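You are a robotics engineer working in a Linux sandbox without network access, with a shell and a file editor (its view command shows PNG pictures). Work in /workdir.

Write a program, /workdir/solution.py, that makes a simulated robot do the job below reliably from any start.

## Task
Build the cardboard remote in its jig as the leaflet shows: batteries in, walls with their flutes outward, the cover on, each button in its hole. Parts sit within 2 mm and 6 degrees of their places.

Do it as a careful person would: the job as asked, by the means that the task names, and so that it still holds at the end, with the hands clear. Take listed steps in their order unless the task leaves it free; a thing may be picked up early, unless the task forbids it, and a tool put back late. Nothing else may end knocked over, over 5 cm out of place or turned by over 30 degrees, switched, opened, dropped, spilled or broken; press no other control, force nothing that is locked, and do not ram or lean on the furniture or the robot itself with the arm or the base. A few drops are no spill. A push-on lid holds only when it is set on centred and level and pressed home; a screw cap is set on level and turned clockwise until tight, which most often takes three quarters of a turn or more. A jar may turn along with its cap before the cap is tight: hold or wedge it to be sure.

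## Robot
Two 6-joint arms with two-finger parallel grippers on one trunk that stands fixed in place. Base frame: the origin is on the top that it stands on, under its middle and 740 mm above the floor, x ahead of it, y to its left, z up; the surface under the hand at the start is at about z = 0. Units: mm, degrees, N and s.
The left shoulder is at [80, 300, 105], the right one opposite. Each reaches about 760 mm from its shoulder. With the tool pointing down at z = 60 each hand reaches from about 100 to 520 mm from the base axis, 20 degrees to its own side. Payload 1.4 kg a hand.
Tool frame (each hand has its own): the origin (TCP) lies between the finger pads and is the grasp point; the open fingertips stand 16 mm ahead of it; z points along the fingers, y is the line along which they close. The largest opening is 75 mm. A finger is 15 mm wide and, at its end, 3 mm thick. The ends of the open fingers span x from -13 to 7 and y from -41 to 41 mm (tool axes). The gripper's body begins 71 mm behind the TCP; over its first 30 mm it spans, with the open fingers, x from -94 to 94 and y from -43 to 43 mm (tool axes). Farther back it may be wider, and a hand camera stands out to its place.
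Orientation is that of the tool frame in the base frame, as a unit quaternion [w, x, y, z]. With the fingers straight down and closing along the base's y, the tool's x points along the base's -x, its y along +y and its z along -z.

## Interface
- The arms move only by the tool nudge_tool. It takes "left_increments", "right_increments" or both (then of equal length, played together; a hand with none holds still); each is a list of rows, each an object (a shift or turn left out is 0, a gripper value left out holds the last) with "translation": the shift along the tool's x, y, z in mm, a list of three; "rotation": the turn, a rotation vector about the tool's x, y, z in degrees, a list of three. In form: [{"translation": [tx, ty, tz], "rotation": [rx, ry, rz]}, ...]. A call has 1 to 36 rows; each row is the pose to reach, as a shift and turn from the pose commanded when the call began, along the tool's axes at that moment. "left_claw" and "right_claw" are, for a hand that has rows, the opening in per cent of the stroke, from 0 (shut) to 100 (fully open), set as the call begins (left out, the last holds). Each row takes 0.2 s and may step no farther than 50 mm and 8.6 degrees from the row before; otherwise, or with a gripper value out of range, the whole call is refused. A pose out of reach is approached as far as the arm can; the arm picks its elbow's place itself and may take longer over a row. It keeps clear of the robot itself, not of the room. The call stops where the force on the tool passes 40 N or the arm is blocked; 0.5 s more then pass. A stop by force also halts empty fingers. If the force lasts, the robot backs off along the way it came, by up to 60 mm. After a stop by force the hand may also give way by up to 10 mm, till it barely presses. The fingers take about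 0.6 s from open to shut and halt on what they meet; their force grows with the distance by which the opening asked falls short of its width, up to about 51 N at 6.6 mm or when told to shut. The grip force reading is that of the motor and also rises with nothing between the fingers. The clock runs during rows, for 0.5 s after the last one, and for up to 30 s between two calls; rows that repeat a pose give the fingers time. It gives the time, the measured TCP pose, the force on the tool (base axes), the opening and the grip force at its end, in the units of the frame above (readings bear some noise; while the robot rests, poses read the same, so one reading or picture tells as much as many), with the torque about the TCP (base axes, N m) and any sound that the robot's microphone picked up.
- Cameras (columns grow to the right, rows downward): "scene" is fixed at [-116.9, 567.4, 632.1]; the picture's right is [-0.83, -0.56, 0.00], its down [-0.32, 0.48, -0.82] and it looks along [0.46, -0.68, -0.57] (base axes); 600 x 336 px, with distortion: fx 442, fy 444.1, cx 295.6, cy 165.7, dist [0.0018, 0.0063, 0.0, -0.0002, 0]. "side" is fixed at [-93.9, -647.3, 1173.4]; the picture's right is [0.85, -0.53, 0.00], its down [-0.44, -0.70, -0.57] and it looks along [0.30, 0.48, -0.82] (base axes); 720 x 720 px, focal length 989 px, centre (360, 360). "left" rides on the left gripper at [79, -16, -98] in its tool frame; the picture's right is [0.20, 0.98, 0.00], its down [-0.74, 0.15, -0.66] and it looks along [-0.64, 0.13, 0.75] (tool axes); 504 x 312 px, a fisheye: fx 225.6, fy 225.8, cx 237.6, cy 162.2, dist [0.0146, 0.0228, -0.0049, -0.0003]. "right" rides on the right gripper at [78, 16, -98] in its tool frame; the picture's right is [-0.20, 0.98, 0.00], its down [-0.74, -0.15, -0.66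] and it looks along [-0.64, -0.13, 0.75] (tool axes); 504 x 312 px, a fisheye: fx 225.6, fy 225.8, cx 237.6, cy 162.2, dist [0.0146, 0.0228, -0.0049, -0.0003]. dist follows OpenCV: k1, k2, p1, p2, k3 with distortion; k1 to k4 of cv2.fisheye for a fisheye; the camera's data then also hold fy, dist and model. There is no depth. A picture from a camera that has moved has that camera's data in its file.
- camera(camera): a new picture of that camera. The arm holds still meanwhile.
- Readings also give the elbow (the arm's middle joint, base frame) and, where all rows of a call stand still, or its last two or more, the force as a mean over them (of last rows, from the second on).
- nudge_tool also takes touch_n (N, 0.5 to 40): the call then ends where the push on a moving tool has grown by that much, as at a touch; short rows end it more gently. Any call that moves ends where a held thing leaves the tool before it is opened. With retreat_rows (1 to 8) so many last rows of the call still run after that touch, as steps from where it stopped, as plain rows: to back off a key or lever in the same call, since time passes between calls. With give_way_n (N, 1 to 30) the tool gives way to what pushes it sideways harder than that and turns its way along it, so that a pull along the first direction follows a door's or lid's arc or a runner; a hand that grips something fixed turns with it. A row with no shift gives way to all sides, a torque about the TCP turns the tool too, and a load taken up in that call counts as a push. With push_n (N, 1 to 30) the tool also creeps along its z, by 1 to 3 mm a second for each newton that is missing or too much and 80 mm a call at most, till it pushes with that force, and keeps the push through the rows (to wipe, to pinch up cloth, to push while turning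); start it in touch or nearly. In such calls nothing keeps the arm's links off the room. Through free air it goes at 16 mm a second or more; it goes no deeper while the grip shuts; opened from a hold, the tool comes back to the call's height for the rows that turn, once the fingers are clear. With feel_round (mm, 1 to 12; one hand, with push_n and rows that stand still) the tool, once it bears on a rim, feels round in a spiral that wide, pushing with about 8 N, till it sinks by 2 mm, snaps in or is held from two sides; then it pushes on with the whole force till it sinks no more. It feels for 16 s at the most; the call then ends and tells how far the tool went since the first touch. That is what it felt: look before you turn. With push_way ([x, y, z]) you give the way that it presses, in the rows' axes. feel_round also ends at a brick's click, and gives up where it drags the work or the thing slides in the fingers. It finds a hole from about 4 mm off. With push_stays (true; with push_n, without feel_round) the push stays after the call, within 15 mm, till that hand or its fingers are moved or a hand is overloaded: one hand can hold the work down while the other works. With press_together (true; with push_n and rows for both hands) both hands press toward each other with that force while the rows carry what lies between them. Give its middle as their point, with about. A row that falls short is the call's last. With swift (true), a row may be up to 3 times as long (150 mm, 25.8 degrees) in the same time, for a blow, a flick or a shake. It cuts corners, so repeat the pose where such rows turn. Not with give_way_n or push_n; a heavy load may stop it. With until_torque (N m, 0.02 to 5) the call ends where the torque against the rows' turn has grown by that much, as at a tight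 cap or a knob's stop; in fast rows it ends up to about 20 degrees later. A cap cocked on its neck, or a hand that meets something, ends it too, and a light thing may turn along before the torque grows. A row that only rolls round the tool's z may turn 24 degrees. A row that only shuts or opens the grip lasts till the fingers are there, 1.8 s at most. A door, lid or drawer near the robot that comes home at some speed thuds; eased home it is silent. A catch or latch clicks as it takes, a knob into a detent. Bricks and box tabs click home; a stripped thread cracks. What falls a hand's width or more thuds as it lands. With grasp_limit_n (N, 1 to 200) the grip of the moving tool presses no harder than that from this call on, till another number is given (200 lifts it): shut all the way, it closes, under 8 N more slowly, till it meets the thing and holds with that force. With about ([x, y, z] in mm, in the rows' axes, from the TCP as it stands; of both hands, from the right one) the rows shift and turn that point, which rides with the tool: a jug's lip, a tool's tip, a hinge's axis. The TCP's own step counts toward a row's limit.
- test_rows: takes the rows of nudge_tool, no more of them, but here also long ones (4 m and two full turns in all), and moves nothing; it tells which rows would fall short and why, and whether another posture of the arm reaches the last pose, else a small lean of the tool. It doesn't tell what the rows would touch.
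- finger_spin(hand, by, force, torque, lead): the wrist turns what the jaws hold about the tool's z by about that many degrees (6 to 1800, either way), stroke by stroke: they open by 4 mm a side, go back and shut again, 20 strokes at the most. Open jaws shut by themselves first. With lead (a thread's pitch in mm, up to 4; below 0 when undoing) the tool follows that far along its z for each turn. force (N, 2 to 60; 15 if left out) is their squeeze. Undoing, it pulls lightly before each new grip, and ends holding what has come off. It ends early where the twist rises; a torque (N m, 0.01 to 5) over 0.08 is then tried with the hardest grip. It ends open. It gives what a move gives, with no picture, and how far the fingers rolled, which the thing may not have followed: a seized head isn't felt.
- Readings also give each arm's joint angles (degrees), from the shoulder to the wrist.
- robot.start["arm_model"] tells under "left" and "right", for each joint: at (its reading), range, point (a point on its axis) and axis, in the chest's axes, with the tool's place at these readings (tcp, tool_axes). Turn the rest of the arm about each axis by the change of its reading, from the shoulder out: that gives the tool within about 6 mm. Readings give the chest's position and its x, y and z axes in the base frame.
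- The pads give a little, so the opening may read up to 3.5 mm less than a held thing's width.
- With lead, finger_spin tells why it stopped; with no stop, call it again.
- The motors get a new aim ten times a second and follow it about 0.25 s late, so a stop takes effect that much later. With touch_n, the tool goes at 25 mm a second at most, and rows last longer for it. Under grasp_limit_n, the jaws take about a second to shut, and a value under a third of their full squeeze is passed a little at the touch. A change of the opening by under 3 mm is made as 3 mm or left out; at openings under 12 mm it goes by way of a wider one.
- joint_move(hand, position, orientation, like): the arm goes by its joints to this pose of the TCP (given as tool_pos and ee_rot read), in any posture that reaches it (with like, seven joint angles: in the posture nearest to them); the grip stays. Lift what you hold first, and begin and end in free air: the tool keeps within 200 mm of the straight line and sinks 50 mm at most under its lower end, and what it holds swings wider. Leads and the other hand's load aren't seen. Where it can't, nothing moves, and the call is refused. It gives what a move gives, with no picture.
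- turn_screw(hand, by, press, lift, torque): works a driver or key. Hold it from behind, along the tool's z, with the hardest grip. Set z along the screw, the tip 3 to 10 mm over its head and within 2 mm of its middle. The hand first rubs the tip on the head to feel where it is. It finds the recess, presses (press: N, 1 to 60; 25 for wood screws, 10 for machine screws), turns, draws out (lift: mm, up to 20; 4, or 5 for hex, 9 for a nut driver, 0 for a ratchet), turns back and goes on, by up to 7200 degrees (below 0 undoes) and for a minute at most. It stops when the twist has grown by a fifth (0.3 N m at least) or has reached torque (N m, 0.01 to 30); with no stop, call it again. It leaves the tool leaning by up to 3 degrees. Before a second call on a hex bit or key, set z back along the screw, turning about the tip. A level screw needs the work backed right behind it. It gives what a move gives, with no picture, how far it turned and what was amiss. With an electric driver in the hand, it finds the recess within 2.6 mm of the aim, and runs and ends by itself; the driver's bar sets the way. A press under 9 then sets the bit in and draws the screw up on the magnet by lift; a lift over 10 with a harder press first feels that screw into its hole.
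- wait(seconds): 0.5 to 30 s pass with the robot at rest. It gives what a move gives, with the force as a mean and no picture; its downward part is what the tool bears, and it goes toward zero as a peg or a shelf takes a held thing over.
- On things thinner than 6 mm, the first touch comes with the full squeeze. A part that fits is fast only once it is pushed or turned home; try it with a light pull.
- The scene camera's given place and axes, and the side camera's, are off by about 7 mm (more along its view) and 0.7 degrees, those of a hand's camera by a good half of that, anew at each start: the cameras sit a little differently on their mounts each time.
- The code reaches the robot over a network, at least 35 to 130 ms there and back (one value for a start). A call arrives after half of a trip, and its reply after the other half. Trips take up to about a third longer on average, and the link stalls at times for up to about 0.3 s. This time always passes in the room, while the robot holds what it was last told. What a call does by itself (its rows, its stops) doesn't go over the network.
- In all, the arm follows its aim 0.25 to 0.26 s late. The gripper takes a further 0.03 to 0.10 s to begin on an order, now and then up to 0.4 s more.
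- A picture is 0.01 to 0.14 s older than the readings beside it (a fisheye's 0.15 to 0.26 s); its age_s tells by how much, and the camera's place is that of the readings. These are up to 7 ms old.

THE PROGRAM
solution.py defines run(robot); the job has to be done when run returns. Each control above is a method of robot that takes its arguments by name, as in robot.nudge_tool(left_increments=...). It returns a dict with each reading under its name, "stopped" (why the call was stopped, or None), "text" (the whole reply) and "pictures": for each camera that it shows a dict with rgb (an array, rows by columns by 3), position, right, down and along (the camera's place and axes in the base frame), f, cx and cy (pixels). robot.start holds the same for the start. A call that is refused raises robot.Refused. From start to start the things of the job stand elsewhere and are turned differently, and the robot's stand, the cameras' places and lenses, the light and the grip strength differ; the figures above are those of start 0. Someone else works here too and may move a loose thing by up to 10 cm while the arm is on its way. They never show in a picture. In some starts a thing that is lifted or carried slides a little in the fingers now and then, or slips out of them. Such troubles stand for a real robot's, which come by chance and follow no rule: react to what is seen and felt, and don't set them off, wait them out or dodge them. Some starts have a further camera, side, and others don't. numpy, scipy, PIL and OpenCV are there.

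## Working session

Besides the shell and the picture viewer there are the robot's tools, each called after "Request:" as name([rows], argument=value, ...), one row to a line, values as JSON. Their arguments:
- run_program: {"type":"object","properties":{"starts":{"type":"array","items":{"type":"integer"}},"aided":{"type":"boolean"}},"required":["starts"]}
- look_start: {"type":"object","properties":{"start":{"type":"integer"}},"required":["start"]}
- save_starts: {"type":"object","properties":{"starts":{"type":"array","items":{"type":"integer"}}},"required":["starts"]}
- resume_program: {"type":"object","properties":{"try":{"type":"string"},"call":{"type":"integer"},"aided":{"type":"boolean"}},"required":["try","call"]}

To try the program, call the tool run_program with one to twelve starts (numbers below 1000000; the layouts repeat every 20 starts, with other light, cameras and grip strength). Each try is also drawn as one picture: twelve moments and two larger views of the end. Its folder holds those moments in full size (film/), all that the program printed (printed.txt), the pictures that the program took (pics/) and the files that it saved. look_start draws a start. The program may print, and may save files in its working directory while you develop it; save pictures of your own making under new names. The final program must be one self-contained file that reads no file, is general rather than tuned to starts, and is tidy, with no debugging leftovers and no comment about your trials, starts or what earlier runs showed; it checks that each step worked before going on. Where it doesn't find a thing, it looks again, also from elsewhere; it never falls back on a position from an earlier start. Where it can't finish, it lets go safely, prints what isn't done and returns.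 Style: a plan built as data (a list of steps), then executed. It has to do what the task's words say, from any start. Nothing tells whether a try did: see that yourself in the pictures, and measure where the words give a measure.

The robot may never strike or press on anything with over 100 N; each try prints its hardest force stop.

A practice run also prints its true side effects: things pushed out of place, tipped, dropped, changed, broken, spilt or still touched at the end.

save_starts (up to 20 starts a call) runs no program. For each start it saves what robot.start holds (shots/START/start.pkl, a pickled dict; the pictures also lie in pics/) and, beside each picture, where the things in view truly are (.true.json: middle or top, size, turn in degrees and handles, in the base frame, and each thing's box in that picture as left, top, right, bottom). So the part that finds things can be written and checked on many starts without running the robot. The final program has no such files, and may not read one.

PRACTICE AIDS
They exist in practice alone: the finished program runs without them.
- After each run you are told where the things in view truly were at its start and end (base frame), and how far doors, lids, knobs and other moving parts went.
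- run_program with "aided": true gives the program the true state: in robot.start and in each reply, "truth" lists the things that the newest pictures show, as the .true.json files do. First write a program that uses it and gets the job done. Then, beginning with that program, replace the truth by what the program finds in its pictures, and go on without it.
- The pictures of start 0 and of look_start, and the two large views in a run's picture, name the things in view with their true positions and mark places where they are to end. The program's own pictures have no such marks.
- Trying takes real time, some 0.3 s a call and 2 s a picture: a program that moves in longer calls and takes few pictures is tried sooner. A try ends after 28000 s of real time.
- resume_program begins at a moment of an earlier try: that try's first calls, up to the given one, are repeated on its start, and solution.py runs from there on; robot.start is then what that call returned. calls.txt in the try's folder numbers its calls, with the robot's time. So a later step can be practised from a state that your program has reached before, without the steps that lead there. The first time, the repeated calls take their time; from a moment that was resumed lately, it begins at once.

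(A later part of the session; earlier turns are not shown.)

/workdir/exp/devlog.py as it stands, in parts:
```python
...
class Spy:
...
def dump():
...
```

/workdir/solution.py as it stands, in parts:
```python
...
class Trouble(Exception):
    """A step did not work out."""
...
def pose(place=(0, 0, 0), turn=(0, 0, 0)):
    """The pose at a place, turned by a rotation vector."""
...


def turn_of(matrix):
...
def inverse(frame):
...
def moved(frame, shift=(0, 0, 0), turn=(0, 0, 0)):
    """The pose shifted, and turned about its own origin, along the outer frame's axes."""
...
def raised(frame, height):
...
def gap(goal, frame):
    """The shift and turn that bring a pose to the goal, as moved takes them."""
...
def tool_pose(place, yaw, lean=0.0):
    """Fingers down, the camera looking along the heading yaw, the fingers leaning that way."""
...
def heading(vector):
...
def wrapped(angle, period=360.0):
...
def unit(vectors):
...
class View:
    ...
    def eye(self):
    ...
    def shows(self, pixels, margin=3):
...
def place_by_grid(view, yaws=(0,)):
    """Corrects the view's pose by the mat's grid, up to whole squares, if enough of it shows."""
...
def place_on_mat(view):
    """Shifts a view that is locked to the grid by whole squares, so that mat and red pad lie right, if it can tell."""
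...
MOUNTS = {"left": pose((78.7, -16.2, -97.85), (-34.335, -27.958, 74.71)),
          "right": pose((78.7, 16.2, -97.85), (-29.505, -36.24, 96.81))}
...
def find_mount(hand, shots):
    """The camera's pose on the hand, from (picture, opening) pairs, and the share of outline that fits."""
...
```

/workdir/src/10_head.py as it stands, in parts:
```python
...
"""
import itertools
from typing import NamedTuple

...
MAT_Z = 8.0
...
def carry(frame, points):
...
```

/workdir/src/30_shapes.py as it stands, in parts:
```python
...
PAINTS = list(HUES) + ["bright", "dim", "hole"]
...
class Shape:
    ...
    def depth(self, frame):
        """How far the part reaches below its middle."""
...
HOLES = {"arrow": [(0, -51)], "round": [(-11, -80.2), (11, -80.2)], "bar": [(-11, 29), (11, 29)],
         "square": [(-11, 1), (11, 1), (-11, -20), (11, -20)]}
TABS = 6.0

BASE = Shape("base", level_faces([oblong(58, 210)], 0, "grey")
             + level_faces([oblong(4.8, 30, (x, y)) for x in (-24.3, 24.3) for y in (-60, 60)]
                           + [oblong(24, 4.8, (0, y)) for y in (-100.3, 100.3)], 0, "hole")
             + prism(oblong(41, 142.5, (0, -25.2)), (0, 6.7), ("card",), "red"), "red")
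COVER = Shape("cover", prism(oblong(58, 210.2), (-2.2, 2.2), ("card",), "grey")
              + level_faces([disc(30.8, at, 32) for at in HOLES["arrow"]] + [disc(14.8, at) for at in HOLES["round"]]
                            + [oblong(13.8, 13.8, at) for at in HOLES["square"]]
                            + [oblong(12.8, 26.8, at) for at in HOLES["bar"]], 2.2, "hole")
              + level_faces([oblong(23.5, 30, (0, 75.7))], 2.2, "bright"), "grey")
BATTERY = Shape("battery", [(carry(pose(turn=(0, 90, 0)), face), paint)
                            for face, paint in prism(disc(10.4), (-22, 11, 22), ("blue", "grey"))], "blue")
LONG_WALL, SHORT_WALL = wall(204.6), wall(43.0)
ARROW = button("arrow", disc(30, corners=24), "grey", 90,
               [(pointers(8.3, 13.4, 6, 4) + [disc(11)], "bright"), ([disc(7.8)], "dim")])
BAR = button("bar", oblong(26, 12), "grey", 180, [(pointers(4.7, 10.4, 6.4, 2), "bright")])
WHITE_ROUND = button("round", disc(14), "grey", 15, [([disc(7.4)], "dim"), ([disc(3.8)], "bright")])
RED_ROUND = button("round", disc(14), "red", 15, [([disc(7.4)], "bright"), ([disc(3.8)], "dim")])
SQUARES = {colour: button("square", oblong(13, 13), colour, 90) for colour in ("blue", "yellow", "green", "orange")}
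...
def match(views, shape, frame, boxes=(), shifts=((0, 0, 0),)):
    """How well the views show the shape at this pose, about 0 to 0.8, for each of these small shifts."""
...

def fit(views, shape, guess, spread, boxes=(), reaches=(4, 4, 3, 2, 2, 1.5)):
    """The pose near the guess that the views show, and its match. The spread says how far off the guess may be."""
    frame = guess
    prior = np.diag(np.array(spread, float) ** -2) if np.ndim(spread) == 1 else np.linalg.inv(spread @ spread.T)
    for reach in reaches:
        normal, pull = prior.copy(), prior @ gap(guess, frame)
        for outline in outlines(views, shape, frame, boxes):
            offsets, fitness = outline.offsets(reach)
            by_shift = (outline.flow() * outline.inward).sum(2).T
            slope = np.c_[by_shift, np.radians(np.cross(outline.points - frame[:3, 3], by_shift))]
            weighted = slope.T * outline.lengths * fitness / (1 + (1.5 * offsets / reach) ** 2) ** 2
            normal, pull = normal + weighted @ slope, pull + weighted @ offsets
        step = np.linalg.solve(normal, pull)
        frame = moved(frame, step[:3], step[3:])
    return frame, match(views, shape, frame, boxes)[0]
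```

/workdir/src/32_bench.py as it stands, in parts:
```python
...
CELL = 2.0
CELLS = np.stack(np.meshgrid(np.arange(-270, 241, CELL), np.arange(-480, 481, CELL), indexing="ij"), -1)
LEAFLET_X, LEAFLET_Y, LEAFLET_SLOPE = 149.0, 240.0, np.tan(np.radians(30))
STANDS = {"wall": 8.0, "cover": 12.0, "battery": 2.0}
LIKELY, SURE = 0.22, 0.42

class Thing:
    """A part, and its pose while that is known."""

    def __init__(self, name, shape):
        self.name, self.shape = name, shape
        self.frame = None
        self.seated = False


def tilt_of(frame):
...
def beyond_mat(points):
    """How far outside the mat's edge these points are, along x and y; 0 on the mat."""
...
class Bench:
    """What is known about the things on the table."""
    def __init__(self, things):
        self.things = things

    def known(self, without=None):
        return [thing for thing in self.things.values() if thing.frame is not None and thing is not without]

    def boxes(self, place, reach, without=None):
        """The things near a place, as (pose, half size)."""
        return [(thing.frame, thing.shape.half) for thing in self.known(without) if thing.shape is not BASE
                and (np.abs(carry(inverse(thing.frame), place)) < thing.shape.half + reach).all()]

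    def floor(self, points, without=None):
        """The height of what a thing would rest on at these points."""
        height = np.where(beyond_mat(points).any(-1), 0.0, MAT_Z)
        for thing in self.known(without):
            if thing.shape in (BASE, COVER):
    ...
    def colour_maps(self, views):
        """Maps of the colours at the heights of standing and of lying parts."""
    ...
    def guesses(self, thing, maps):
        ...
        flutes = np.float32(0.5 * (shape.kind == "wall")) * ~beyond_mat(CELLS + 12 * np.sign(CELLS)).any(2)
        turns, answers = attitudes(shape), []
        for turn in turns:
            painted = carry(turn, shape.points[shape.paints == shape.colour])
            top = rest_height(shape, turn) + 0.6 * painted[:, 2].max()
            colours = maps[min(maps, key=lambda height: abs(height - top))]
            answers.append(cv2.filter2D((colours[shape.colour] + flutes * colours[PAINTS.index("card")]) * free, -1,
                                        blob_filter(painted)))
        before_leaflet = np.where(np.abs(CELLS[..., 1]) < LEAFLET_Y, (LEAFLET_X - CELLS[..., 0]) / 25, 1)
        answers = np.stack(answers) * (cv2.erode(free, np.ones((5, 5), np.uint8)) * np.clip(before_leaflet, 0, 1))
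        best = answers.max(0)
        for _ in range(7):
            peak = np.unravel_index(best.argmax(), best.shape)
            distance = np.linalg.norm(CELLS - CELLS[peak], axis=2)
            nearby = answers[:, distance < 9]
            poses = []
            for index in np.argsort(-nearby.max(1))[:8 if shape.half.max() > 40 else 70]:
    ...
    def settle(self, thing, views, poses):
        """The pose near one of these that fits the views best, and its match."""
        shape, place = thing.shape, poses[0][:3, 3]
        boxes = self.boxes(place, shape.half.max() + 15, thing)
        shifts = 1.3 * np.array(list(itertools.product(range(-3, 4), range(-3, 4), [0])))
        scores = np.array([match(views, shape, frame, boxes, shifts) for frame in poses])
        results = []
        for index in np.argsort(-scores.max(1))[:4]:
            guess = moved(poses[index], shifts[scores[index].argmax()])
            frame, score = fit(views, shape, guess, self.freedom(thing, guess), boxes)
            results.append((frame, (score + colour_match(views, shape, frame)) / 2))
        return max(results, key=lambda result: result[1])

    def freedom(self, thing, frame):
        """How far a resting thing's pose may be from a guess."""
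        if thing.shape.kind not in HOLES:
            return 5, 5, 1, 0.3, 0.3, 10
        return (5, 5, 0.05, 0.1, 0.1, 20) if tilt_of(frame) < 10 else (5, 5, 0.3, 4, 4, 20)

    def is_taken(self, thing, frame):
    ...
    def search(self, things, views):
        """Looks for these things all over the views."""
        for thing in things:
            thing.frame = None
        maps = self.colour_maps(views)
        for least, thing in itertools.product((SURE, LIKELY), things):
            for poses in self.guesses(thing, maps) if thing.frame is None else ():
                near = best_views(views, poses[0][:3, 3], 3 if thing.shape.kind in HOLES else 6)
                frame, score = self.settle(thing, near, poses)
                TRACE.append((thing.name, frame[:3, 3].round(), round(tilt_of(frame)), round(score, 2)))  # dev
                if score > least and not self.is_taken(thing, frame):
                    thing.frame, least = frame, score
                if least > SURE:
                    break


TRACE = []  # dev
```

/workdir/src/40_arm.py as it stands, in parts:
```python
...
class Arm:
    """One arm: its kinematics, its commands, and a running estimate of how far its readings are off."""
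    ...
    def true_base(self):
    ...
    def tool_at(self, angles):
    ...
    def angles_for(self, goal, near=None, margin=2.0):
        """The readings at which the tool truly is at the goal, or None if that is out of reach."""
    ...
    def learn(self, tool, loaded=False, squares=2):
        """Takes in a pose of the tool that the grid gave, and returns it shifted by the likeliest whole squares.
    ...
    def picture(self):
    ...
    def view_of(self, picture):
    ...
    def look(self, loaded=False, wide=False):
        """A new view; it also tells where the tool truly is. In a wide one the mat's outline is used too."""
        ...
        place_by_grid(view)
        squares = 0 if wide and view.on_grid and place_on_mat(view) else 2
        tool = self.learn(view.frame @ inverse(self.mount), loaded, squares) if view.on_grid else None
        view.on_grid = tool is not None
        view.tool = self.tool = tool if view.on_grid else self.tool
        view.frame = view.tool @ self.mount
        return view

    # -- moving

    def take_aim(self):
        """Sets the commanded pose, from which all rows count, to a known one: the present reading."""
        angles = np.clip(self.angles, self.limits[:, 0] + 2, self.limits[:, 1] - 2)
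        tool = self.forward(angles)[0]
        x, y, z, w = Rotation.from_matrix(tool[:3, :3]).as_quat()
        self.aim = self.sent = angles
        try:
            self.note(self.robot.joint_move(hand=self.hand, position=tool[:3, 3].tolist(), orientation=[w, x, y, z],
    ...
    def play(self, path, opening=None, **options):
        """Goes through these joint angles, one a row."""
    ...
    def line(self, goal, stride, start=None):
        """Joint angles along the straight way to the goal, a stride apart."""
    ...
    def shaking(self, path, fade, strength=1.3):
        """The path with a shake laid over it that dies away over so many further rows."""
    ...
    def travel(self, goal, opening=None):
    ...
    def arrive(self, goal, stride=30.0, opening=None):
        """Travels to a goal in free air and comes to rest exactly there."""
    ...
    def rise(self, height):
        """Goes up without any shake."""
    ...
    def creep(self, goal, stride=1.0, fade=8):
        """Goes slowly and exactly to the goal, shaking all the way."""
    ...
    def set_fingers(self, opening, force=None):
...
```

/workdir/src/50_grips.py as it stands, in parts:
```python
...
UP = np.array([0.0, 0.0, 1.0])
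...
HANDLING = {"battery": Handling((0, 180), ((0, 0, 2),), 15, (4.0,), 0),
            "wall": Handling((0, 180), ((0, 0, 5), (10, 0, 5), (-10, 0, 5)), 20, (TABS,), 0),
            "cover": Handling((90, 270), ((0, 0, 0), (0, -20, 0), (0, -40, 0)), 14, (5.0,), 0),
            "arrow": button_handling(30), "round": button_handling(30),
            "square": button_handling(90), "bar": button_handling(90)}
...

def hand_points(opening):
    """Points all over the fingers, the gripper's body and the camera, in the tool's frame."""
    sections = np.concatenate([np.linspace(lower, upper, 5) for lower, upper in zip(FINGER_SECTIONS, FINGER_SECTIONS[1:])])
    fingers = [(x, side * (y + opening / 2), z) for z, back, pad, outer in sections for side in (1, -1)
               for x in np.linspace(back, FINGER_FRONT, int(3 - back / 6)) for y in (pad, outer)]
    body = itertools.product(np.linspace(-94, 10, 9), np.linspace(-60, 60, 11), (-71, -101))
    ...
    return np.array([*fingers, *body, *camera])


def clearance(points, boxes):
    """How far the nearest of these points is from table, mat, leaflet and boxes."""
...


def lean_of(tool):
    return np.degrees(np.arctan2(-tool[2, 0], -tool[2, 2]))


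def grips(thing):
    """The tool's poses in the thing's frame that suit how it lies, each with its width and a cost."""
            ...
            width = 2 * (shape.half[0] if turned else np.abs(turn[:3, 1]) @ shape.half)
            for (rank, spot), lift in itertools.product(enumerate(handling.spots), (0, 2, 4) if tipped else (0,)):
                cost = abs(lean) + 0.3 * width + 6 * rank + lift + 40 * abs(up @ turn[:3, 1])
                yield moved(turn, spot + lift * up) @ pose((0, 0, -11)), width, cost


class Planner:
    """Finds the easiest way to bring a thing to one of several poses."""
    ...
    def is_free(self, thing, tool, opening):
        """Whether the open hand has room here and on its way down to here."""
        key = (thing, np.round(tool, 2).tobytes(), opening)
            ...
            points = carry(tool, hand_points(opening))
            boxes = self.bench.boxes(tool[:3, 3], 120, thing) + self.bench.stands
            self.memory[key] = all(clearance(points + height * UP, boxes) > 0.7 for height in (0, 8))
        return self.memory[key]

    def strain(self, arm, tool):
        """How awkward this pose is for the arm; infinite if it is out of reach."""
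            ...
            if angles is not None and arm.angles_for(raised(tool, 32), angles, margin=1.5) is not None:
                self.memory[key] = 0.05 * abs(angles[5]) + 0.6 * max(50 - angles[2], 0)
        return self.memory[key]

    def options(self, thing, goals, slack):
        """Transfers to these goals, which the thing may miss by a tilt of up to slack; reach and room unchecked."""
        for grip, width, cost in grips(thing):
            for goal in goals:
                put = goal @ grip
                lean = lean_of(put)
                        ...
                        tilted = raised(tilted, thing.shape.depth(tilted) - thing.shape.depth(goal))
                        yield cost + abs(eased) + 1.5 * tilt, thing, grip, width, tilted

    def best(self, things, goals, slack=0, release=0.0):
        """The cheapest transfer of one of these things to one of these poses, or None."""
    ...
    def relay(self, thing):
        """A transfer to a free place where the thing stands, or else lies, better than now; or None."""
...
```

```bash
cd /workdir && cat > src/60_job.py <<'E'
# ---------------------------------------------------------------- the job

class Seat(NamedTuple):
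    """Where a part belongs, in the frame of the base or of the cover."""
    name: str
    shape: Shape
    on: Shape
    place: tuple
    yaw: float


# Where the left hand looks from (x, y, z, heading); the right hand mirrors it.
SURVEY = [(-60, 300, 110, 0), (-60, 130, 100, 0), (-20, 120, 100, -90), (110, 200, 100, -90), (90, 280, 100, 0),
          (-30, 350, 100, -80), (-90, 290, 100, -80), (-70, 300, 100, 70)]
OUTSKIRTS = [(-70, 410, 110, 0), (90, 410, 110, 0), (170, 300, 110, 0), (110, 60, 110, 0), (-140, 30, 110, -70),
             (-160, 140, 110, -90)]
# Sideways offsets at which a part that has caught on a rim is tried again.
PROBES = [(0.0, 0.0)] * 2 + [(0.55 * k ** 0.5 * np.cos(2.4 * k), 0.55 * k ** 0.5 * np.sin(2.4 * k)) for k in range(1, 15)]


class Job:
    """The actions that the plan is made of."""

    def __init__(self, robot, shapes):
        self.arms = [Arm(robot, "right"), Arm(robot, "left")]
        self.bench = Bench([Thing(shape) for shape in sorted([BASE, *shapes], key=lambda shape: -shape.half.max())])
        self.working = None
        self.filled = {}

    # -- looking

    def use(self, arm):
        """Moves the other arm out of the way."""
        if self.working not in (None, arm):
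            self.working.travel(self.working.true_base() @ tool_pose((230, self.working.side * 340, 110), 0))
        self.working = arm

    def views_from(self, stations, arm):
        views = []
        for x, y, z, yaw in stations:
            tools = (tool_pose((x, arm.side * y, z), arm.side * yaw, lean) for lean in (0, 10, 20))
            tool = next((tool for tool in tools if arm.angles_for(tool) is not None), None)
            if tool is not None:
                self.use(arm)
                arm.travel(tool, 0)
                views.append(arm.look(wide=True))
        return views

    def views_of(self, place, count=2):
        """Close views of a place from different sides."""
        planner, views, yaws = Planner(self.arms, self.bench), [], []
        for _ in range(count):
            choices = []
            for arm, yaw, lean in itertools.product(self.arms, range(-135, 136, 45), (0, 15, 30)):
                tool = tool_pose(place, yaw, lean) @ pose((-25, 0, -55))
                apart = min([abs(wrapped(yaw - other)) for other in yaws] + [135])
                choices.append((lean + 0.05 * abs(yaw) - 0.6 * apart + 35 * (arm is not self.working), yaw, arm, tool))
            for _, yaw, arm, tool in sorted(choices, key=lambda choice: choice[0]):
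                if planner.is_free(None, tool, 0) and planner.strain(arm, tool) < np.inf:
                    self.use(arm)
                    arm.travel(tool, 0)
                    views.append(arm.look())
                    yaws.append(yaw)
                    break
        return views

    def find(self, thing, place=None):
        """Finds a thing anew: around a place, then all over the table. What is found is checked from near by."""
        for stations in ([], SURVEY, SURVEY + OUTSKIRTS, SURVEY[::-1] + OUTSKIRTS)[place is None:]:
            views = [view for arm in self.arms for view in self.views_from(stations, arm)] or self.views_of(place, 3)
            others = [other for other in self.bench.things if stations and not other.seated]
            self.bench.search(others or [thing], views)
            if thing.frame is not None and (stations or np.linalg.norm(thing.frame[:3, 3] - place) > 30):
                self.bench.search([thing], self.views_of(thing.frame[:3, 3], 3))
            say('find', thing.shape.kind, len(stations), brief(thing.frame), TRACE[-3:])  # dev
            if thing.frame is not None:
                return
        raise Trouble("it is nowhere to be seen")

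    def follow(self, thing, view):
        """Checks that a thing is still where it was, and corrects its pose."""
        spread = np.minimum(self.bench.freedom(thing, thing.frame), (3, 3, 0.05, 0.3, 0.3, 10))
        frame, score = self.bench.refit(thing, [view], thing.frame, spread)
        say('follow', gap(frame, thing.frame), round(score, 2), view.on_grid)  # dev
        if score < LIKELY:
            raise Trouble("it is no longer where it was")
        if thing.shape.kind in HOLES or not view.on_grid or np.abs(gap(frame, thing.frame)).max() > 2:
            thing.frame = frame

    def in_hand(self, thing, view, held, slide):
        """The pose of a held thing in the tool's frame as the view shows it, and how well it shows."""
        spread = np.kron(np.eye(2), view.tool[:3, :3]) * (2, 0.1, slide, 0.2, 2 * slide, 0.3)
        frame, score = self.bench.refit(thing, [view], view.tool @ held, spread)
        return inverse(view.tool) @ frame, score

    # -- handling

    def pick(self, transfer):
        """Takes a thing, and returns its pose in the tool's frame."""
        _, thing, arm, width, take, _ = transfer
        grip, planner = inverse(thing.frame) @ take, Planner(self.arms, self.bench)
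        opening = next((width + room for room in (20, 14, 10) if planner.is_free(thing, take, width + room + 3)), width + 7)
        self.use(arm)
        arm.arrive(raised(take, 24), opening=opening)
        self.follow(thing, arm.look())
        for _ in range(3):
            arm.creep(thing.frame @ grip, 3, 10)
            self.follow(thing, arm.look())
            say('at', gap(arm.tool, thing.frame @ grip))  # dev
            if np.linalg.norm(gap(arm.tool, thing.frame @ grip)[:3]) < 1.3:
                break
        arm.set_fingers(0, HANDLING[thing.shape.kind].force)
        view = arm.look(loaded=True)
        say('shut', arm.width, width, gap(arm.tool, thing.frame @ grip))  # dev
        if not width - 3 < arm.width < width + 1.5:
            self.release(arm, opening)
            raise Trouble("the fingers did not get it")
        off = inverse(view.tool) @ thing.frame @ grip
        held = pose(off[:3, 3] * (1, 0, 1), turn_of(off) * (0, 1, 0)) @ inverse(grip)
        seen, score = self.in_hand(thing, view, held, 0.02)
        say('inhand0', gap(seen, held), round(score, 2))  # dev
        arm.play(arm.shaking(arm.line(raised(thing.frame @ grip, 10), 2.5), 0))
        return seen if thing.shape.kind in HOLES and score > 0.3 else held

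    def bring(self, transfer, held, height):
        """Carries a thing to so high over its goal, and returns its pose in the tool's frame there."""
        arm, thing, width = transfer.arm, transfer.thing, transfer.arm.width
        arm.arrive(raised(transfer.goal @ inverse(held), height), 20)
        view = arm.look()
        seen, score = self.in_hand(thing, view, held, 2)
        say('brought', gap(arm.tool, raised(transfer.goal @ inverse(held), height)), 'inhand', gap(seen, held), round(score, 2), arm.width, arm.droop)  # dev
        if arm.width < width - 2:
            raise Trouble("it slipped out of the fingers")
        return held

    def insert(self, arm, put, rims, release):
        """Lowers the held part past each rim; where it catches, lifts it and tries beside. Tells whether it is in."""
        probes, probe, bias = iter(PROBES), np.zeros(2), np.zeros(2)
        for level in [rim - 2.5 for rim in rims] + [release or -3.0]:
            while True:
                aim = moved(put, (*(probe - bias), 0))
                over = arm.line(raised(aim, min(gap(arm.tool, put)[2] + 2, level + 5)), 1.5)
                arm.play(arm.shaking(over + arm.line(raised(aim, level), 0.5, over[-1]), 4))
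                arm.look(loaded=True)
                if level < 0 and 0.8 < gap(arm.tool, put)[2] < rims[-1] - 1.5:
                    arm.creep(raised(put, -18), 1.5, 2)
                    arm.creep(raised(put, level), 3, 2)
                    arm.look(loaded=True)
                    say('pushed')  # dev
                off = gap(arm.tool, put)
                say('lower', level, probe, bias, off)  # dev
                if off[2] < max(level, 0) + 1.3:
                    probe = np.zeros(2)
                    break
                bias += 0.4 * np.clip(off[:2] - probe, -1.5, 1.5)
                probe = np.array(next(probes, (np.nan, np.nan)))
                arm.creep(raised(aim, off[2] + 2.5), 2, 0)
                if np.isnan(probe[0]):
                    return False
        arm.creep(raised(put, release), 1.5, 4)
        return True

    def release(self, arm, opening):
        arm.set_fingers(opening)
        arm.rise(22)

    def move(self, transfer, seat=None):
        """Carries out a transfer: into a seat, or else onto the mat."""
        _, thing, arm, width, take, goal = transfer
        handling = HANDLING[thing.shape.kind]
        rims = (16.0,) * (thing.shape is SHORT_WALL) + handling.rims if seat else (2.0,)
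        say('====', seat.name if seat else 'relay', arm.hand, round(transfer.cost), 'from', brief(thing.frame), 'to', brief(goal), 'lean', round(lean_of(take)), 'yaw', round(heading(-take[:3, 0])))  # dev
        held = self.bring(transfer, self.pick(transfer), rims[0] + 3)
        put = goal @ inverse(held)
        if seat and not self.insert(arm, put, rims, handling.release):
            put = thing.frame @ inverse(held)
            arm.arrive(raised(put, 10), 20)
            arm.creep(put, 0.7)
            self.release(arm, width + 7)
            raise Trouble("it does not go in")
        if not seat:
            arm.creep(put, 1)
        self.release(arm, width + (4.5 if seat and thing.shape.kind in HOLES else 9))
        thing.frame = goal

    # -- checking

    def seat_pose(self, seat):
        return self.bench.first(seat.on).frame @ pose(seat.place, (0, 0, seat.yaw))

    def misfit(self, seat, views):
        """Measures a placed part, and returns how far it is from its seat in mm and in degrees."""
        thing = self.filled[seat]
        goal = min(self.goals(seat), key=lambda goal: np.linalg.norm(gap(goal, thing.frame)[3:]))
        guesses, spread = [goal], (0.15, 0.15, 2, 1, 1, 3 if seat.shape.period > 15 else 0.1)
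        if seat.shape.kind == "wall":
            guesses = [goal @ pose((0, 0, -8), (lean, 0, 0)) @ pose((0, 0, 8)) for lean in (0, -11, 11, -22, 22)]
            spread = np.kron(np.eye(2), goal[:3, :3]) * (1, 0.5, 0.5, 3, 1, 0.3)
        elif seat.on is BASE:
            spread = np.kron(np.eye(2), goal[:3, :3]) * (1, 1, 1, 1 if seat.shape is COVER else 0.1, 1, 1)
        boxes = self.bench.boxes(goal[:3, 3], 120, thing) + self.bench.stands[:2]
        frame, score = max((fit(views, seat.shape, guess, spread, boxes) for guess in guesses), key=lambda found: found[1])
        off = gap(frame, goal)
        say('misfit', seat.name, off, round(score, 2))  # dev
        return (np.linalg.norm(off[:3]), np.linalg.norm(off[3:])) if score > 0.15 else (np.inf, np.inf), frame

    def goals(self, seat):
        period = max(seat.shape.period, 30)
        return [self.seat_pose(seat) @ pose(turn=(0, 0, yaw)) for yaw in range(0, 360, period)]

    # -- the plan's actions

    def survey(self):
        """Finds the jig and all parts."""
        views = []
        for arm in self.arms:
            self.use(arm)
            arm.find_itself()
            views += self.views_from(SURVEY, arm)
        base = self.bench.first(BASE)
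        base.frame, score = fit(views, BASE, pose((0, 0, BASE_Z)), (3, 3, 0.01, 0.01, 0.01, 2))
        base.seated = True
        if score < LIKELY:
            raise Trouble("the base is not in the jig")
        self.bench.search([thing for thing in self.bench.things if not thing.seated], views)
        self.bench.note_stands()
        for thing in self.bench.things: say('found', thing.shape.kind, PAINTS[thing.shape.colour], brief(thing.frame), round(thing.score, 2))  # dev

    def place(self, seat):
        """Puts a part into its seat, standing it up or bringing it nearer first if need be."""
        things = [thing for thing in self.bench.things if thing.shape is seat.shape and not thing.seated]
        for _ in range(10):
            known = [thing for thing in things if thing.frame is not None]
            if not known:
                self.find(things[0])
                continue
            planner = Planner(self.arms, self.bench)
            direct = planner.best(known, self.goals(seat), 0, HANDLING[seat.shape.kind].release)
            transfer = direct or planner.relay(known[0])
            if transfer is None:
                say('no transfer', brief(known[0].frame))  # dev
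                self.find(known[0], known[0].frame[:3, 3])
                continue
            thing = transfer.thing
            try:
                self.move(transfer, seat if direct else None)
                if direct:
                    self.filled[seat] = thing
                    (shift, turn), frame = self.misfit(seat, [transfer.arm.look()])
                    thing.seated = True
                    return
            except Trouble as trouble:
                print(f"{seat.name}: {trouble}; looking again")
                say('TROUBLE', trouble)  # dev
                self.release(transfer.arm, transfer.width + 7)
            self.find(thing, thing.frame[:3, 3])
        raise Trouble("it could not be put in")

    def check(self, seats):
        """Looks at placed parts from several sides."""
        views = [view for y in (60, -60) for view in self.views_of(np.array([0, y, 25.0]), 3)]
        for seat in seats:
            (shift, turn), frame = self.misfit(seat, views)
            if seat.shape is COVER:
                self.filled[seat].frame = moved(self.filled[seat].frame, gap(frame, self.filled[seat].frame)[:3] * (1, 1, 0),
                                                gap(frame, self.filled[seat].frame)[3:] * (0, 0, 1))

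    def withdraw(self):
        self.use(None)


E
cat > src/70_plan.py <<'E'
# ---------------------------------------------------------------- the plan, as the leaflet shows it

BATTERIES = [Seat("far battery", BATTERY, BASE, (10.3, 69.5, 5.2), -90),
             Seat("near battery", BATTERY, BASE, (-10.3, 69.5, 5.2), -90)]
WALLS = [Seat("far long wall", LONG_WALL, BASE, (24.3, 0, 8.2), 90),
         Seat("near long wall", LONG_WALL, BASE, (-24.3, 0, 8.2), -90),
         Seat("short wall by the pad", SHORT_WALL, BASE, (0, -100.3, 8.2), 0),
         Seat("short wall by the batteries", SHORT_WALL, BASE, (0, 100.3, 8.2), 180)]
LID = Seat("cover", COVER, BASE, (0, 0, 18.4), 0)
BUTTONS = [Seat(name, shape, COVER, (*HOLES[shape.kind][index], -1.9), 90) for name, shape, index in (
    ("arrow button", ARROW, 0), ("white round button", WHITE_ROUND, 0), ("red round button", RED_ROUND, 1),
    ("blue button", SQUARES["blue"], 0), ("yellow button", SQUARES["yellow"], 1),
    ("green button", SQUARES["green"], 2), ("orange button", SQUARES["orange"], 3),
    ("near bar button", BAR, 0), ("far bar button", BAR, 1))]

# Each step: what it is called, the action, and the action's arguments.
PLAN = [("find the jig and the parts", Job.survey, ()),
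        *((f"put in the {seat.name}", Job.place, (seat,)) for seat in BATTERIES + WALLS),
        ("check batteries and walls", Job.check, (BATTERIES + WALLS,)),
        ("put on the cover", Job.place, (LID,)),
        ("check walls and cover", Job.check, (WALLS + [LID],)),
        *((f"put in the {seat.name}", Job.place, (seat,)) for seat in BUTTONS),
        ("check the remote", Job.check, (WALLS + [LID] + BUTTONS,)),
        ("take the hands away", Job.withdraw, ())]


def run(robot):
    job = Job(robot, [seat.shape for seat in BATTERIES + WALLS + [LID] + BUTTONS])
    for index, (name, action, arguments) in enumerate(PLAN):
        try:
            action(job, *arguments)
        except (Trouble, robot.Refused) as trouble:
            print(f"Could not {name}: {trouble}.")
            print("Not done: " + "; ".join(step[0] for step in PLAN[index:-1]) + ".")
            return
    print("The remote is built.")
E
python - <<'E'
s=open('/workdir/src/32_bench.py').read()
s=s.replace("""    def __init__(self, name, shape):
        self.name, self.shape = name, shape
        self.frame = None
""","""    def __init__(self, shape):
        self.shape = shape
        self.frame = None
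        self.score = 0.0
""")
s=s.replace("""        self.things = things

""","""        self.things = things
        self.stands = [(pose((0, 0, 11)), np.array([39, 115, 3.5])), (pose((0, -25.2, 18)), np.array([20.5, 71.3, 3.2]))]

    def first(self, shape):
        return next(thing for thing in self.things if thing.shape is shape)

    def note_stands(self):
        \"\"\"Adds the stands under the parts to the jig and the pad, as things to keep clear of.\"\"\"
        for thing in self.known():
            blocks = {"wall": [((0, 0, -12), (0.85 * thing.shape.half[0], 9, 4))], "cover": [((0, 0, -8), (25, 80, 6))],
                      "battery": [((x, 0, -4), (4, 9, 4)) for x in (-16, 16)]}.get(thing.shape.kind, [])
            self.stands += [(thing.frame @ pose(place), np.array(half)) for place, half in blocks]

""")
s=s.replace("self.things.values()","self.things").replace("TRACE.append((thing.name, frame[:3, 3].round(), round(tilt_of(frame)), round(score, 2)))","TRACE.append((thing.shape.kind, frame[:3, 3].round().tolist(), round(tilt_of(frame)), round(float(score), 2)))")
s=s.replace("thing.frame, least = frame, score","thing.frame, thing.score, least = frame, score, score")
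s=s.replace("""        return (5, 5, 0.05, 0.1, 0.1, 20) if tilt_of(frame) < 10 else (5, 5, 0.3, 4, 4, 20)
""","""        if tilt_of(frame) < 10:
            return 5, 5, 0.05, 0.1, 0.1, 0.1 if thing.shape.kind == "round" else 20
        return 5, 5, 0.3, 2, 2, 20

    def refit(self, thing, views, guess, spread):
        \"\"\"The pose within some millimetres of the guess at which the views show a thing, and its match.\"\"\"
        boxes = self.boxes(guess[:3, 3], thing.shape.half.max() + 15, thing)
        scores = match(views, thing.shape, guess, boxes, SHIFTS) - 0.02 * np.linalg.norm(SHIFTS, axis=1)
        return fit(views, thing.shape, guess, spread, boxes, moved(guess, SHIFTS[scores.argmax()]))
""")
s=s.replace("""        shifts = 1.3 * np.array(list(itertools.product(range(-3, 4), range(-3, 4), [0])))
        scores = np.array([match(views, shape, frame, boxes, shifts) for frame in poses])""","""        scores = np.array([match(views, shape, frame, boxes, SHIFTS) for frame in poses])""").replace("shifts[scores[index]","SHIFTS[scores[index]")
s=s.replace("LIKELY, SURE =","SHIFTS = 1.3 * np.array(list(itertools.product(range(-3, 4), range(-3, 4), [0])))\nLIKELY, SURE =")
open('/workdir/src/32_bench.py','w').write(s)
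s=open('/workdir/src/30_shapes.py').read()
s=s.replace("boxes=(), reaches=(4, 4, 3, 2, 2, 1.5)):","boxes=(), start=None):").replace("    frame = guess\n","    frame = guess if start is None else start\n").replace("for reach in reaches:","for reach in (4, 3, 3, 2, 2, 1.5):")
s=s.replace("TABS = 6.0\n","TABS = 6.0\nBASE_Z = 14.5\n")
open('/workdir/src/30_shapes.py','w').write(s)
s=open('/workdir/src/50_grips.py').read()
s=s.replace("(0, 2, 4) if tipped else (0,))","(0, 2, 4) if tipped else (0, 1.2, 2.4))").replace("6 * rank + lift +","6 * rank + 2 * lift +")
open('/workdir/src/50_grips.py','w').write(s)
s=open('/workdir/src/40_arm.py').read()
s=s.replace("""    # -- moving
""","""    def find_itself(self):
        \"\"\"Finds how the camera sits on the hand, and where the robot stands beside the mat.\"\"\"
        self.take_aim()
        shots = [(self.picture(), self.width)]
        for x, y, yaw in ((240, 260, 30), (270, 200, 50), (220, 300, 0), (300, 120, 70)):
            self.travel(tool_pose((x, self.side * y, 130), -self.side * yaw), 75)
            shots.append((self.picture(), self.width))
            self.set_fingers(45)
            shots.append((self.picture(), self.width))
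            self.mount, share = find_mount(self.hand, shots)
            view = self.view_of(shots[-1][0])
            view.frame = moved(view.frame, (-340, -40, 0))
            place_by_grid(view)
            say('mount', gap(self.mount, MOUNTS[self.hand]), share, view.on_grid)  # dev
            if share > 0.4 and view.on_grid and place_on_mat(view):
                tool = view.frame @ inverse(self.mount)
                self.base = pose(gap(tool, self.tool)[:3] * (1, 1, 0))
                self.learn(tool, squares=0)
                self.tool = self.tool_at(self.angles)
                return
        raise Trouble(f"the {self.hand} camera does not find the mat")

    # -- moving
""")
open('/workdir/src/40_arm.py','w').write(s)
E
cat > exp/main.py <<'E'

def brief(F): return None if F is None else f'{F[:3,3].round(1)} yaw {heading(F[:3,0]):.0f} tilt {tilt_of(F):.0f}'
_run=run
def run(robot):
    robot=Spy(robot)
    try: _run(robot)
    except Exception: say(traceback.format_exc()); print(traceback.format_exc()[-600:])
    say('END cpu',time.process_time()); dump()
E
cat > build.sh <<'E'
#!/bin/bash
cd /workdir
if [ "$1" = final ]; then cat src/*.py | grep -v '# dev$' > solution.py; else cat src/*.py exp/devlog.py exp/main.py $1 > solution.py; fi
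python -c "import solution"
E
chmod +x build.sh; ./build.sh
cd tmp; cat >> dv.py <<'E'
def say(*a): print(*a)
def brief(F): return None if F is None else f'{F[:3,3].round(1)} yaw {heading(F[:3,0]):.0f} tilt {tilt_of(F):.0f}'
E
cat > plan.py <<'E'
from dv import *
import json,time
class R: Refused=Exception
for k in map(int,sys.argv[1:]):
    T={}
    for f in glob.glob(f'/workdir/shots/{k}/pics/*.true.json'):
        d=json.load(open(f)); d=d if isinstance(d,list) else d.get('things',d)
        for t in d: T[(t['name'],tuple(t['centre']))]=t
    J=np.r_[np.array([t for t in T.values() if 'cover' in t['name']][0]['centre'][:2])-(65,-235),0]
    r=R(); r.start=pickle.load(open(f'/workdir/shots/{k}/start.pkl','rb')); S=BATTERIES+WALLS+[LID]+BUTTONS; job=Job(r,[s.shape for s in S])
    for a in job.arms: a.base=pose(-J)
    F={BASE:[pose((0,0,14.5))],COVER:[pose((65,-235,22.2))],LONG_WALL:[pose((60,235,24),(0,0,90)),pose((-5,235,24),(0,0,-90))],SHORT_WALL:[pose((-85,250,24)),pose((-85,310,24),(0,0,180))],BATTERY:[pose((x,170,16),(0,0,-90)) for x in(-65,-113)]}
    K={}
    for t in T.values():
        if 'button' in t['name']:
            p=np.array(t['centre'])-J; f=pose(p,(0,0,t['yaw']))
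            if t['tilt']>5:
                if t['tilt']>60: f=pose(p)
                f=moved(f,turn=t['tilt']*np.cross(UP,(*unit(beyond_mat(p)),0)))
            K.setdefault(t['name'].split()[0],[]).append(f)
    for th in job.bench.things:
        l=F.get(th.shape) or K.get(th.shape.kind); th.frame=l.pop() if l else None
    job.bench.note_stands(); out=[]; t0=time.time()
    for s in S:
        for n in range(4):
            known=[t for t in job.bench.things if t.shape is s.shape and not t.seated and t.frame is not None]
            if not known: out.append('?'); break
            P=Planner(job.arms,job.bench); d=P.best(known,job.goals(s),0,HANDLING[s.shape.kind].release); t=d or P.relay(known[0])
            if not t: out.append(f'\n   FAIL {s.name} {brief(known[0].frame)}\n'); break
            put=t.goal@inverse(t.thing.frame)@t.take
            if d: out.append(f'{s.shape.kind[:2]}:{t.arm.hand[0]}{lean_of(t.take):.0f}'); t.thing.frame=t.goal; t.thing.seated=True; break
            out.append(f'\n   relay {s.name} {t.arm.hand} {brief(t.thing.frame)} lean {lean_of(t.take):.0f} yaw {heading(-t.take[:3,0]):.0f} -> {brief(t.goal)} lean {lean_of(put):.0f}\n')
            g=t.goal; tl=tilt_of(g); g=moved(g,turn=(round(tl/90)*90-tl)*unit(np.cross(UP,g[:3,2]))); g[2,3]=8+s.shape.depth(g); t.thing.frame=g
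    print(k,J[:2],round(time.time()-t0),' '.join(out))
E
export OMP_NUM_THREADS=1; (python plan.py 0 1 2 3 4 5 6 7 8 9 > o1.txt 2>&1 & python plan.py 10 11 12 13 14 15 16 17 18 19 > o2.txt 2>&1; wait); cat o1.txt o2.txt
```

```text
0 [389. -55.] 10 ba:l0 ba:l0 wa:l20 wa:l10 wa:l40 wa:l0 co:r0 ar:r0 ro:r0 ro:r0 sq:r0 sq:r0 sq:r0 sq:r0 ba:r0 ba:r0
1 [389.  95.] 15 ba:l0 ba:l0 wa:l0 wa:l0 wa:l0 wa:l0 co:r10 ar:r0 ro:r0 ro:l0 sq:l0 sq:r30 sq:r20 sq:l0 ba:l10 ba:r30
2 [389.  45.] 10 ba:l0 ba:l0 wa:l0 wa:l0 wa:l10 wa:l0 co:r10 ar:r0 ro:r0 ro:r0 sq:l0 sq:r20 sq:l0 sq:r10 ba:l0 ba:r20
3 [339. -55.] 9 ba:l0 ba:l0 wa:l10 wa:l0 wa:l-20 
   relay short wall by the batteries left [-85. 250.  24.] yaw 0 tilt 0 lean 0 yaw -0 -> [-140.   80.   16.] yaw -90 tilt 0 lean 0
 wa:r0 co:r0 ar:r0 ro:r0 ro:r0 sq:r0 sq:r0 sq:r0 sq:r0 ba:l0 ba:r0
4 [389.  95.] 18 ba:l0 ba:l0 wa:l0 wa:l0 wa:l0 wa:l0 co:r10 ar:r0 ro:r0 ro:l0 sq:l0 sq:r30 sq:l0 sq:l0 ba:r30 ba:r30
5 [339.  -5.] 7 ba:l0 ba:l0 wa:l0 wa:l0 wa:l20 wa:l0 co:r0 ar:r0 ro:r0 ro:r0 sq:r0 sq:r0 sq:r0 
   relay orange button right [ 150. -288.    7.] yaw 0 tilt 90 lean 20 yaw -0 -> [-120.   -20.    14.5] yaw 90 tilt 90 lean 20
 
   relay orange button left [-120.   -20.    14.5] yaw 90 tilt 90 lean 45 yaw -90 -> [-120.   -20.    19.1] yaw 0 tilt 12 lean -33
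 sq:r0 ba:r0 ba:l0
6 [389.  45.] 11 ba:l0 ba:l0 wa:l0 wa:l0 wa:l10 wa:l0 co:r10 ar:r0 ro:r0 ro:r0 sq:l0 sq:r20 sq:l0 sq:r10 ba:r20 ba:r20
7 [339. 145.] 11 ba:l0 ba:l0 wa:l0 wa:l0 wa:l0 wa:l0 co:l20 ar:l0 ro:l0 ro:l0 sq:l0 sq:r-20 sq:l0 sq:l0 ba:l0 ba:r30
8 [389.  45.] 12 ba:l0 ba:l0 wa:l0 wa:l0 wa:l10 wa:l0 co:r10 
   relay arrow button right [ -56. -372.   15.] yaw 0 tilt 90 lean -35 yaw -90 -> [-120.  -160.    20.9] yaw 120 tilt 12 lean 43
 ar:r-0 ro:r0 ro:r0 sq:l0 sq:l0 sq:r10 sq:r10 ba:r20 ba:r20
9 [339.  -5.] 4 ba:l0 ba:l0 wa:l0 wa:l0 wa:l20 wa:l0 co:r0 ar:r0 ro:r0 ro:r0 sq:r0 sq:r0 sq:l0 sq:r0 ba:r0 ba:r0
10 [339.  -5.] 5 ba:l0 ba:l0 wa:l0 wa:l0 wa:l20 wa:l0 co:r0 ar:r0 
   relay white round button right [ -27. -367.    7.] yaw 0 tilt 90 lean -35 yaw -90 -> [-140.   -60.    19.3] yaw 150 tilt 12 lean 43
 ro:r-0 ro:r0 sq:r0 sq:r0 sq:r0 sq:r0 ba:r0 ba:r0
11 [389. -55.] 12 ba:l0 ba:l0 wa:l20 wa:l10 wa:l40 wa:l0 co:r0 ar:r0 ro:r0 ro:r0 sq:r0 sq:r0 sq:r0 sq:r10 ba:r0 ba:r0
12 [339.  -5.] 5 ba:l0 ba:l0 wa:l0 wa:l0 wa:l20 wa:l0 co:r0 ar:r0 ro:r0 ro:r0 sq:r0 sq:r0 sq:r0 sq:r0 ba:r0 ba:r0
13 [339.  -5.] 5 ba:l0 ba:l0 wa:l0 wa:l0 wa:l20 wa:l0 co:r0 ar:r0 ro:r0 ro:r0 sq:r0 sq:r0 sq:r0 sq:r0 ba:l0 ba:r0
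14 [289. -55.] 7 ba:r0 ba:l0 wa:l0 wa:l0 wa:l-10 wa:l-20 co:r0 ar:r0 ro:r0 ro:r0 sq:r0 sq:r0 sq:r0 
   relay orange button right [ 149. -262.    7.] yaw 0 tilt 90 lean 25 yaw -0 -> [-100.   -20.    14.5] yaw 90 tilt 90 lean 25
 
   relay orange button left [-100.   -20.    14.5] yaw 90 tilt 90 lean 45 yaw -90 -> [-100.   -20.    19.1] yaw 0 tilt 12 lean -33
 sq:r0 ba:r0 ba:r-24
15 [339.  -5.] 5 ba:l0 ba:l0 wa:l0 wa:l0 wa:l20 wa:l0 co:r0 ar:r0 ro:r0 ro:r0 sq:r0 sq:r0 sq:r0 sq:r0 ba:r0 ba:r0
16 [389.  95.] 16 ba:l0 ba:l0 wa:l0 wa:l0 wa:l0 wa:l0 co:r10 ar:r0 ro:r0 ro:r0 sq:l-10 sq:l0 sq:r20 sq:l0 ba:l20 ba:r30
17 [389. -55.] 12 ba:l0 ba:l0 wa:l20 wa:l10 wa:l40 wa:l0 co:r0 ar:r0 ro:r0 ro:r0 sq:r0 sq:r0 sq:r0 sq:r0 ba:r0 ba:r0
18 [389.  95.] 8 ba:l0 ba:l0 wa:l0 wa:l0 wa:l0 wa:l0 co:r10 ar:r0 ro:l0 ro:l0 
   FAIL blue button [ 144. -244.    7.] yaw 0 tilt 90
 sq:l-10 sq:l0 sq:l0 ba:l0 ba:l0
19 [389. 145.] 7 ba:l0 ba:l0 wa:l0 wa:l0 wa:l0 wa:l0 co:r20 ar:l0 ro:l0 ro:l0 sq:l0 
   relay yellow button right [ -29. -364.    7.] yaw 0 tilt 90 lean -35 yaw -90 -> [-120.  -220.    19.1] yaw 180 tilt 12 lean 43
 sq:l0 sq:l0 sq:l-10 ba:l0 ba:l0
```

```bash
cd /workdir && python - <<'E'
s=open('/workdir/src/32_bench.py').read()
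s=s.replace("LEAFLET_X, LEAFLET_Y, LEAFLET_SLOPE = 149.0, 240.0, np.tan","LEAFLET_X, LEAFLET_SLOPE = 149.0, np.tan")
s=s.replace("""        self.things = things
""","""        self.things = things
        self.leaflet = (-240.0, 240.0)
""")
s=s.replace("""    def note_stands(self):""","""    def note_leaflet(self, views):
        \"\"\"Finds the leaflet's side edges.\"\"\"
        row = int((LEAFLET_X + 18 - CELLS[0, 0, 0]) / CELL)
        bare = CELLS[row, self.colour_maps(views)[10.0][PAINTS.index("card"), row] > 0.7, 1]
        self.leaflet = (bare[bare < -150].max(initial=-260.0) - 5, bare[bare > 150].min(initial=260.0) + 5)

    def beside_leaflet(self, points):
        return np.maximum(self.leaflet[0] - points[..., 1], points[..., 1] - self.leaflet[1])

    def clearance(self, points, boxes):
        \"\"\"How far the nearest of these points is from table, mat, leaflet, stands and boxes.\"\"\"
        mat = np.maximum(points[:, 2] - MAT_Z, np.linalg.norm(beyond_mat(points), axis=1))
        leaflet = np.maximum(0.87 * (LEAFLET_X + LEAFLET_SLOPE * points[:, 2] - points[:, 0]), self.beside_leaflet(points))
        apart = [(np.abs(carry(inverse(frame), points)) - half).max(1).min() for frame, half in boxes + self.stands]
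        return min(points[:, 2].min(), mat.min(), leaflet.min() - 3, *apart)

    def note_stands(self):""")
s=s.replace("np.where(np.abs(CELLS[..., 1]) < LEAFLET_Y,","np.where(self.beside_leaflet(CELLS) < 15,")
open('/workdir/src/32_bench.py','w').write(s)
s=open('/workdir/src/50_grips.py').read()
a=s.index("def clearance("); b=s.index("def lean_of")
s=s[:a]+s[b:]
s=s.replace("""            boxes = self.bench.boxes(tool[:3, 3], 120, thing) + self.bench.stands
            self.memory[key] = all(clearance(points + height * UP, boxes) > 0.7 for height in (0, 8))
""","""            self.memory[key] = self.bench.clearance(points, self.bench.boxes(tool[:3, 3], 120, thing)) > 0.7
""").replace("Whether the open hand has room here and on its way down to here.","Whether the open hand has room here.")
s=s.replace("yield cost + abs(eased) + 1.5 * tilt, thing","yield cost + abs(eased) + 1.5 * tilt + turning, thing")
s=s.replace("""        for grip, width, cost in grips(thing):
            for goal in goals:
""","""        choices = list(grips(thing))
        for goal in goals:
            turning = np.linalg.norm(gap(goal, thing.frame)[3:]) * (0.02 if thing.shape.kind in HOLES else 0.5)
            for grip, width, cost in choices:
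""")
s=s.replace("def hand_points(opening):","@functools.cache\ndef hand_points(opening):")
s=s.replace("0.05 * abs(angles[5]) + 0.6 * max(50 - angles[2], 0)","0.05 * abs(angles[5]) + 0.6 * max(50 - angles[2], 0) + 0.04 * max(across, 0)")
open('/workdir/src/50_grips.py','w').write(s)
s=open('/workdir/src/10_head.py').read()
s=s.replace("import itertools\n","import functools\nimport itertools\n")
open('/workdir/src/10_head.py','w').write(s)
s=open('/workdir/src/60_job.py').read()
s=s.replace("""        self.bench.search([thing for thing in self.bench.things if not thing.seated], views)
""","""        self.bench.note_leaflet(views)
        say('leaflet', self.bench.leaflet, brief(base.frame))  # dev
        self.bench.search([thing for thing in self.bench.things if not thing.seated], views)
""")
open('/workdir/src/60_job.py','w').write(s)
E
./build.sh; cd tmp; sed -i 's/job.bench.note_stands();/job.bench.note_stands(); job.bench.leaflet=(-212,230);/' plan.py; python plan.py 3 14 18
```

```text
3 [339. -55.] 3 ba:l0 ba:l0 wa:l10 wa:l0 wa:l30 wa:l0 co:r0 ar:r0 ro:r0 ro:r0 sq:r0 sq:r0 sq:r0 sq:r0 ba:l0 ba:r0
14 [289. -55.] 5 ba:l0 ba:l0 wa:l0 wa:l0 wa:l-20 wa:l0 co:r0 ar:r0 ro:r0 ro:r0 sq:r0 sq:r0 sq:r0 
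   relay orange button right [ 149. -262.    7.] yaw 0 tilt 90 lean 20 yaw -0 -> [-100.   -20.    14.5] yaw 90 tilt 90 lean 20
 
   relay orange button left [-100.   -20.    14.5] yaw 90 tilt 90 lean 45 yaw -90 -> [-100.   -20.    19.1] yaw 0 tilt 12 lean -33
 sq:r0 ba:r0 ba:r-24
18 [389.  95.] 6 ba:l0 ba:l0 wa:l0 wa:l0 wa:l0 wa:l0 co:r10 ar:r0 ro:l0 ro:l0 
   relay blue button right [ 144. -244.    7.] yaw 0 tilt 90 lean 25 yaw -0 -> [-140.  -200.    14.5] yaw 90 tilt 90 lean 25
 
   relay blue button right [-140.  -200.    14.5] yaw 90 tilt 90 lean -30 yaw 90 -> [-140.  -200.    19.5] yaw 90 tilt 18 lean 42
 sq:l0 sq:l-10 sq:l0 sq:l0 ba:l0 ba:l0
```

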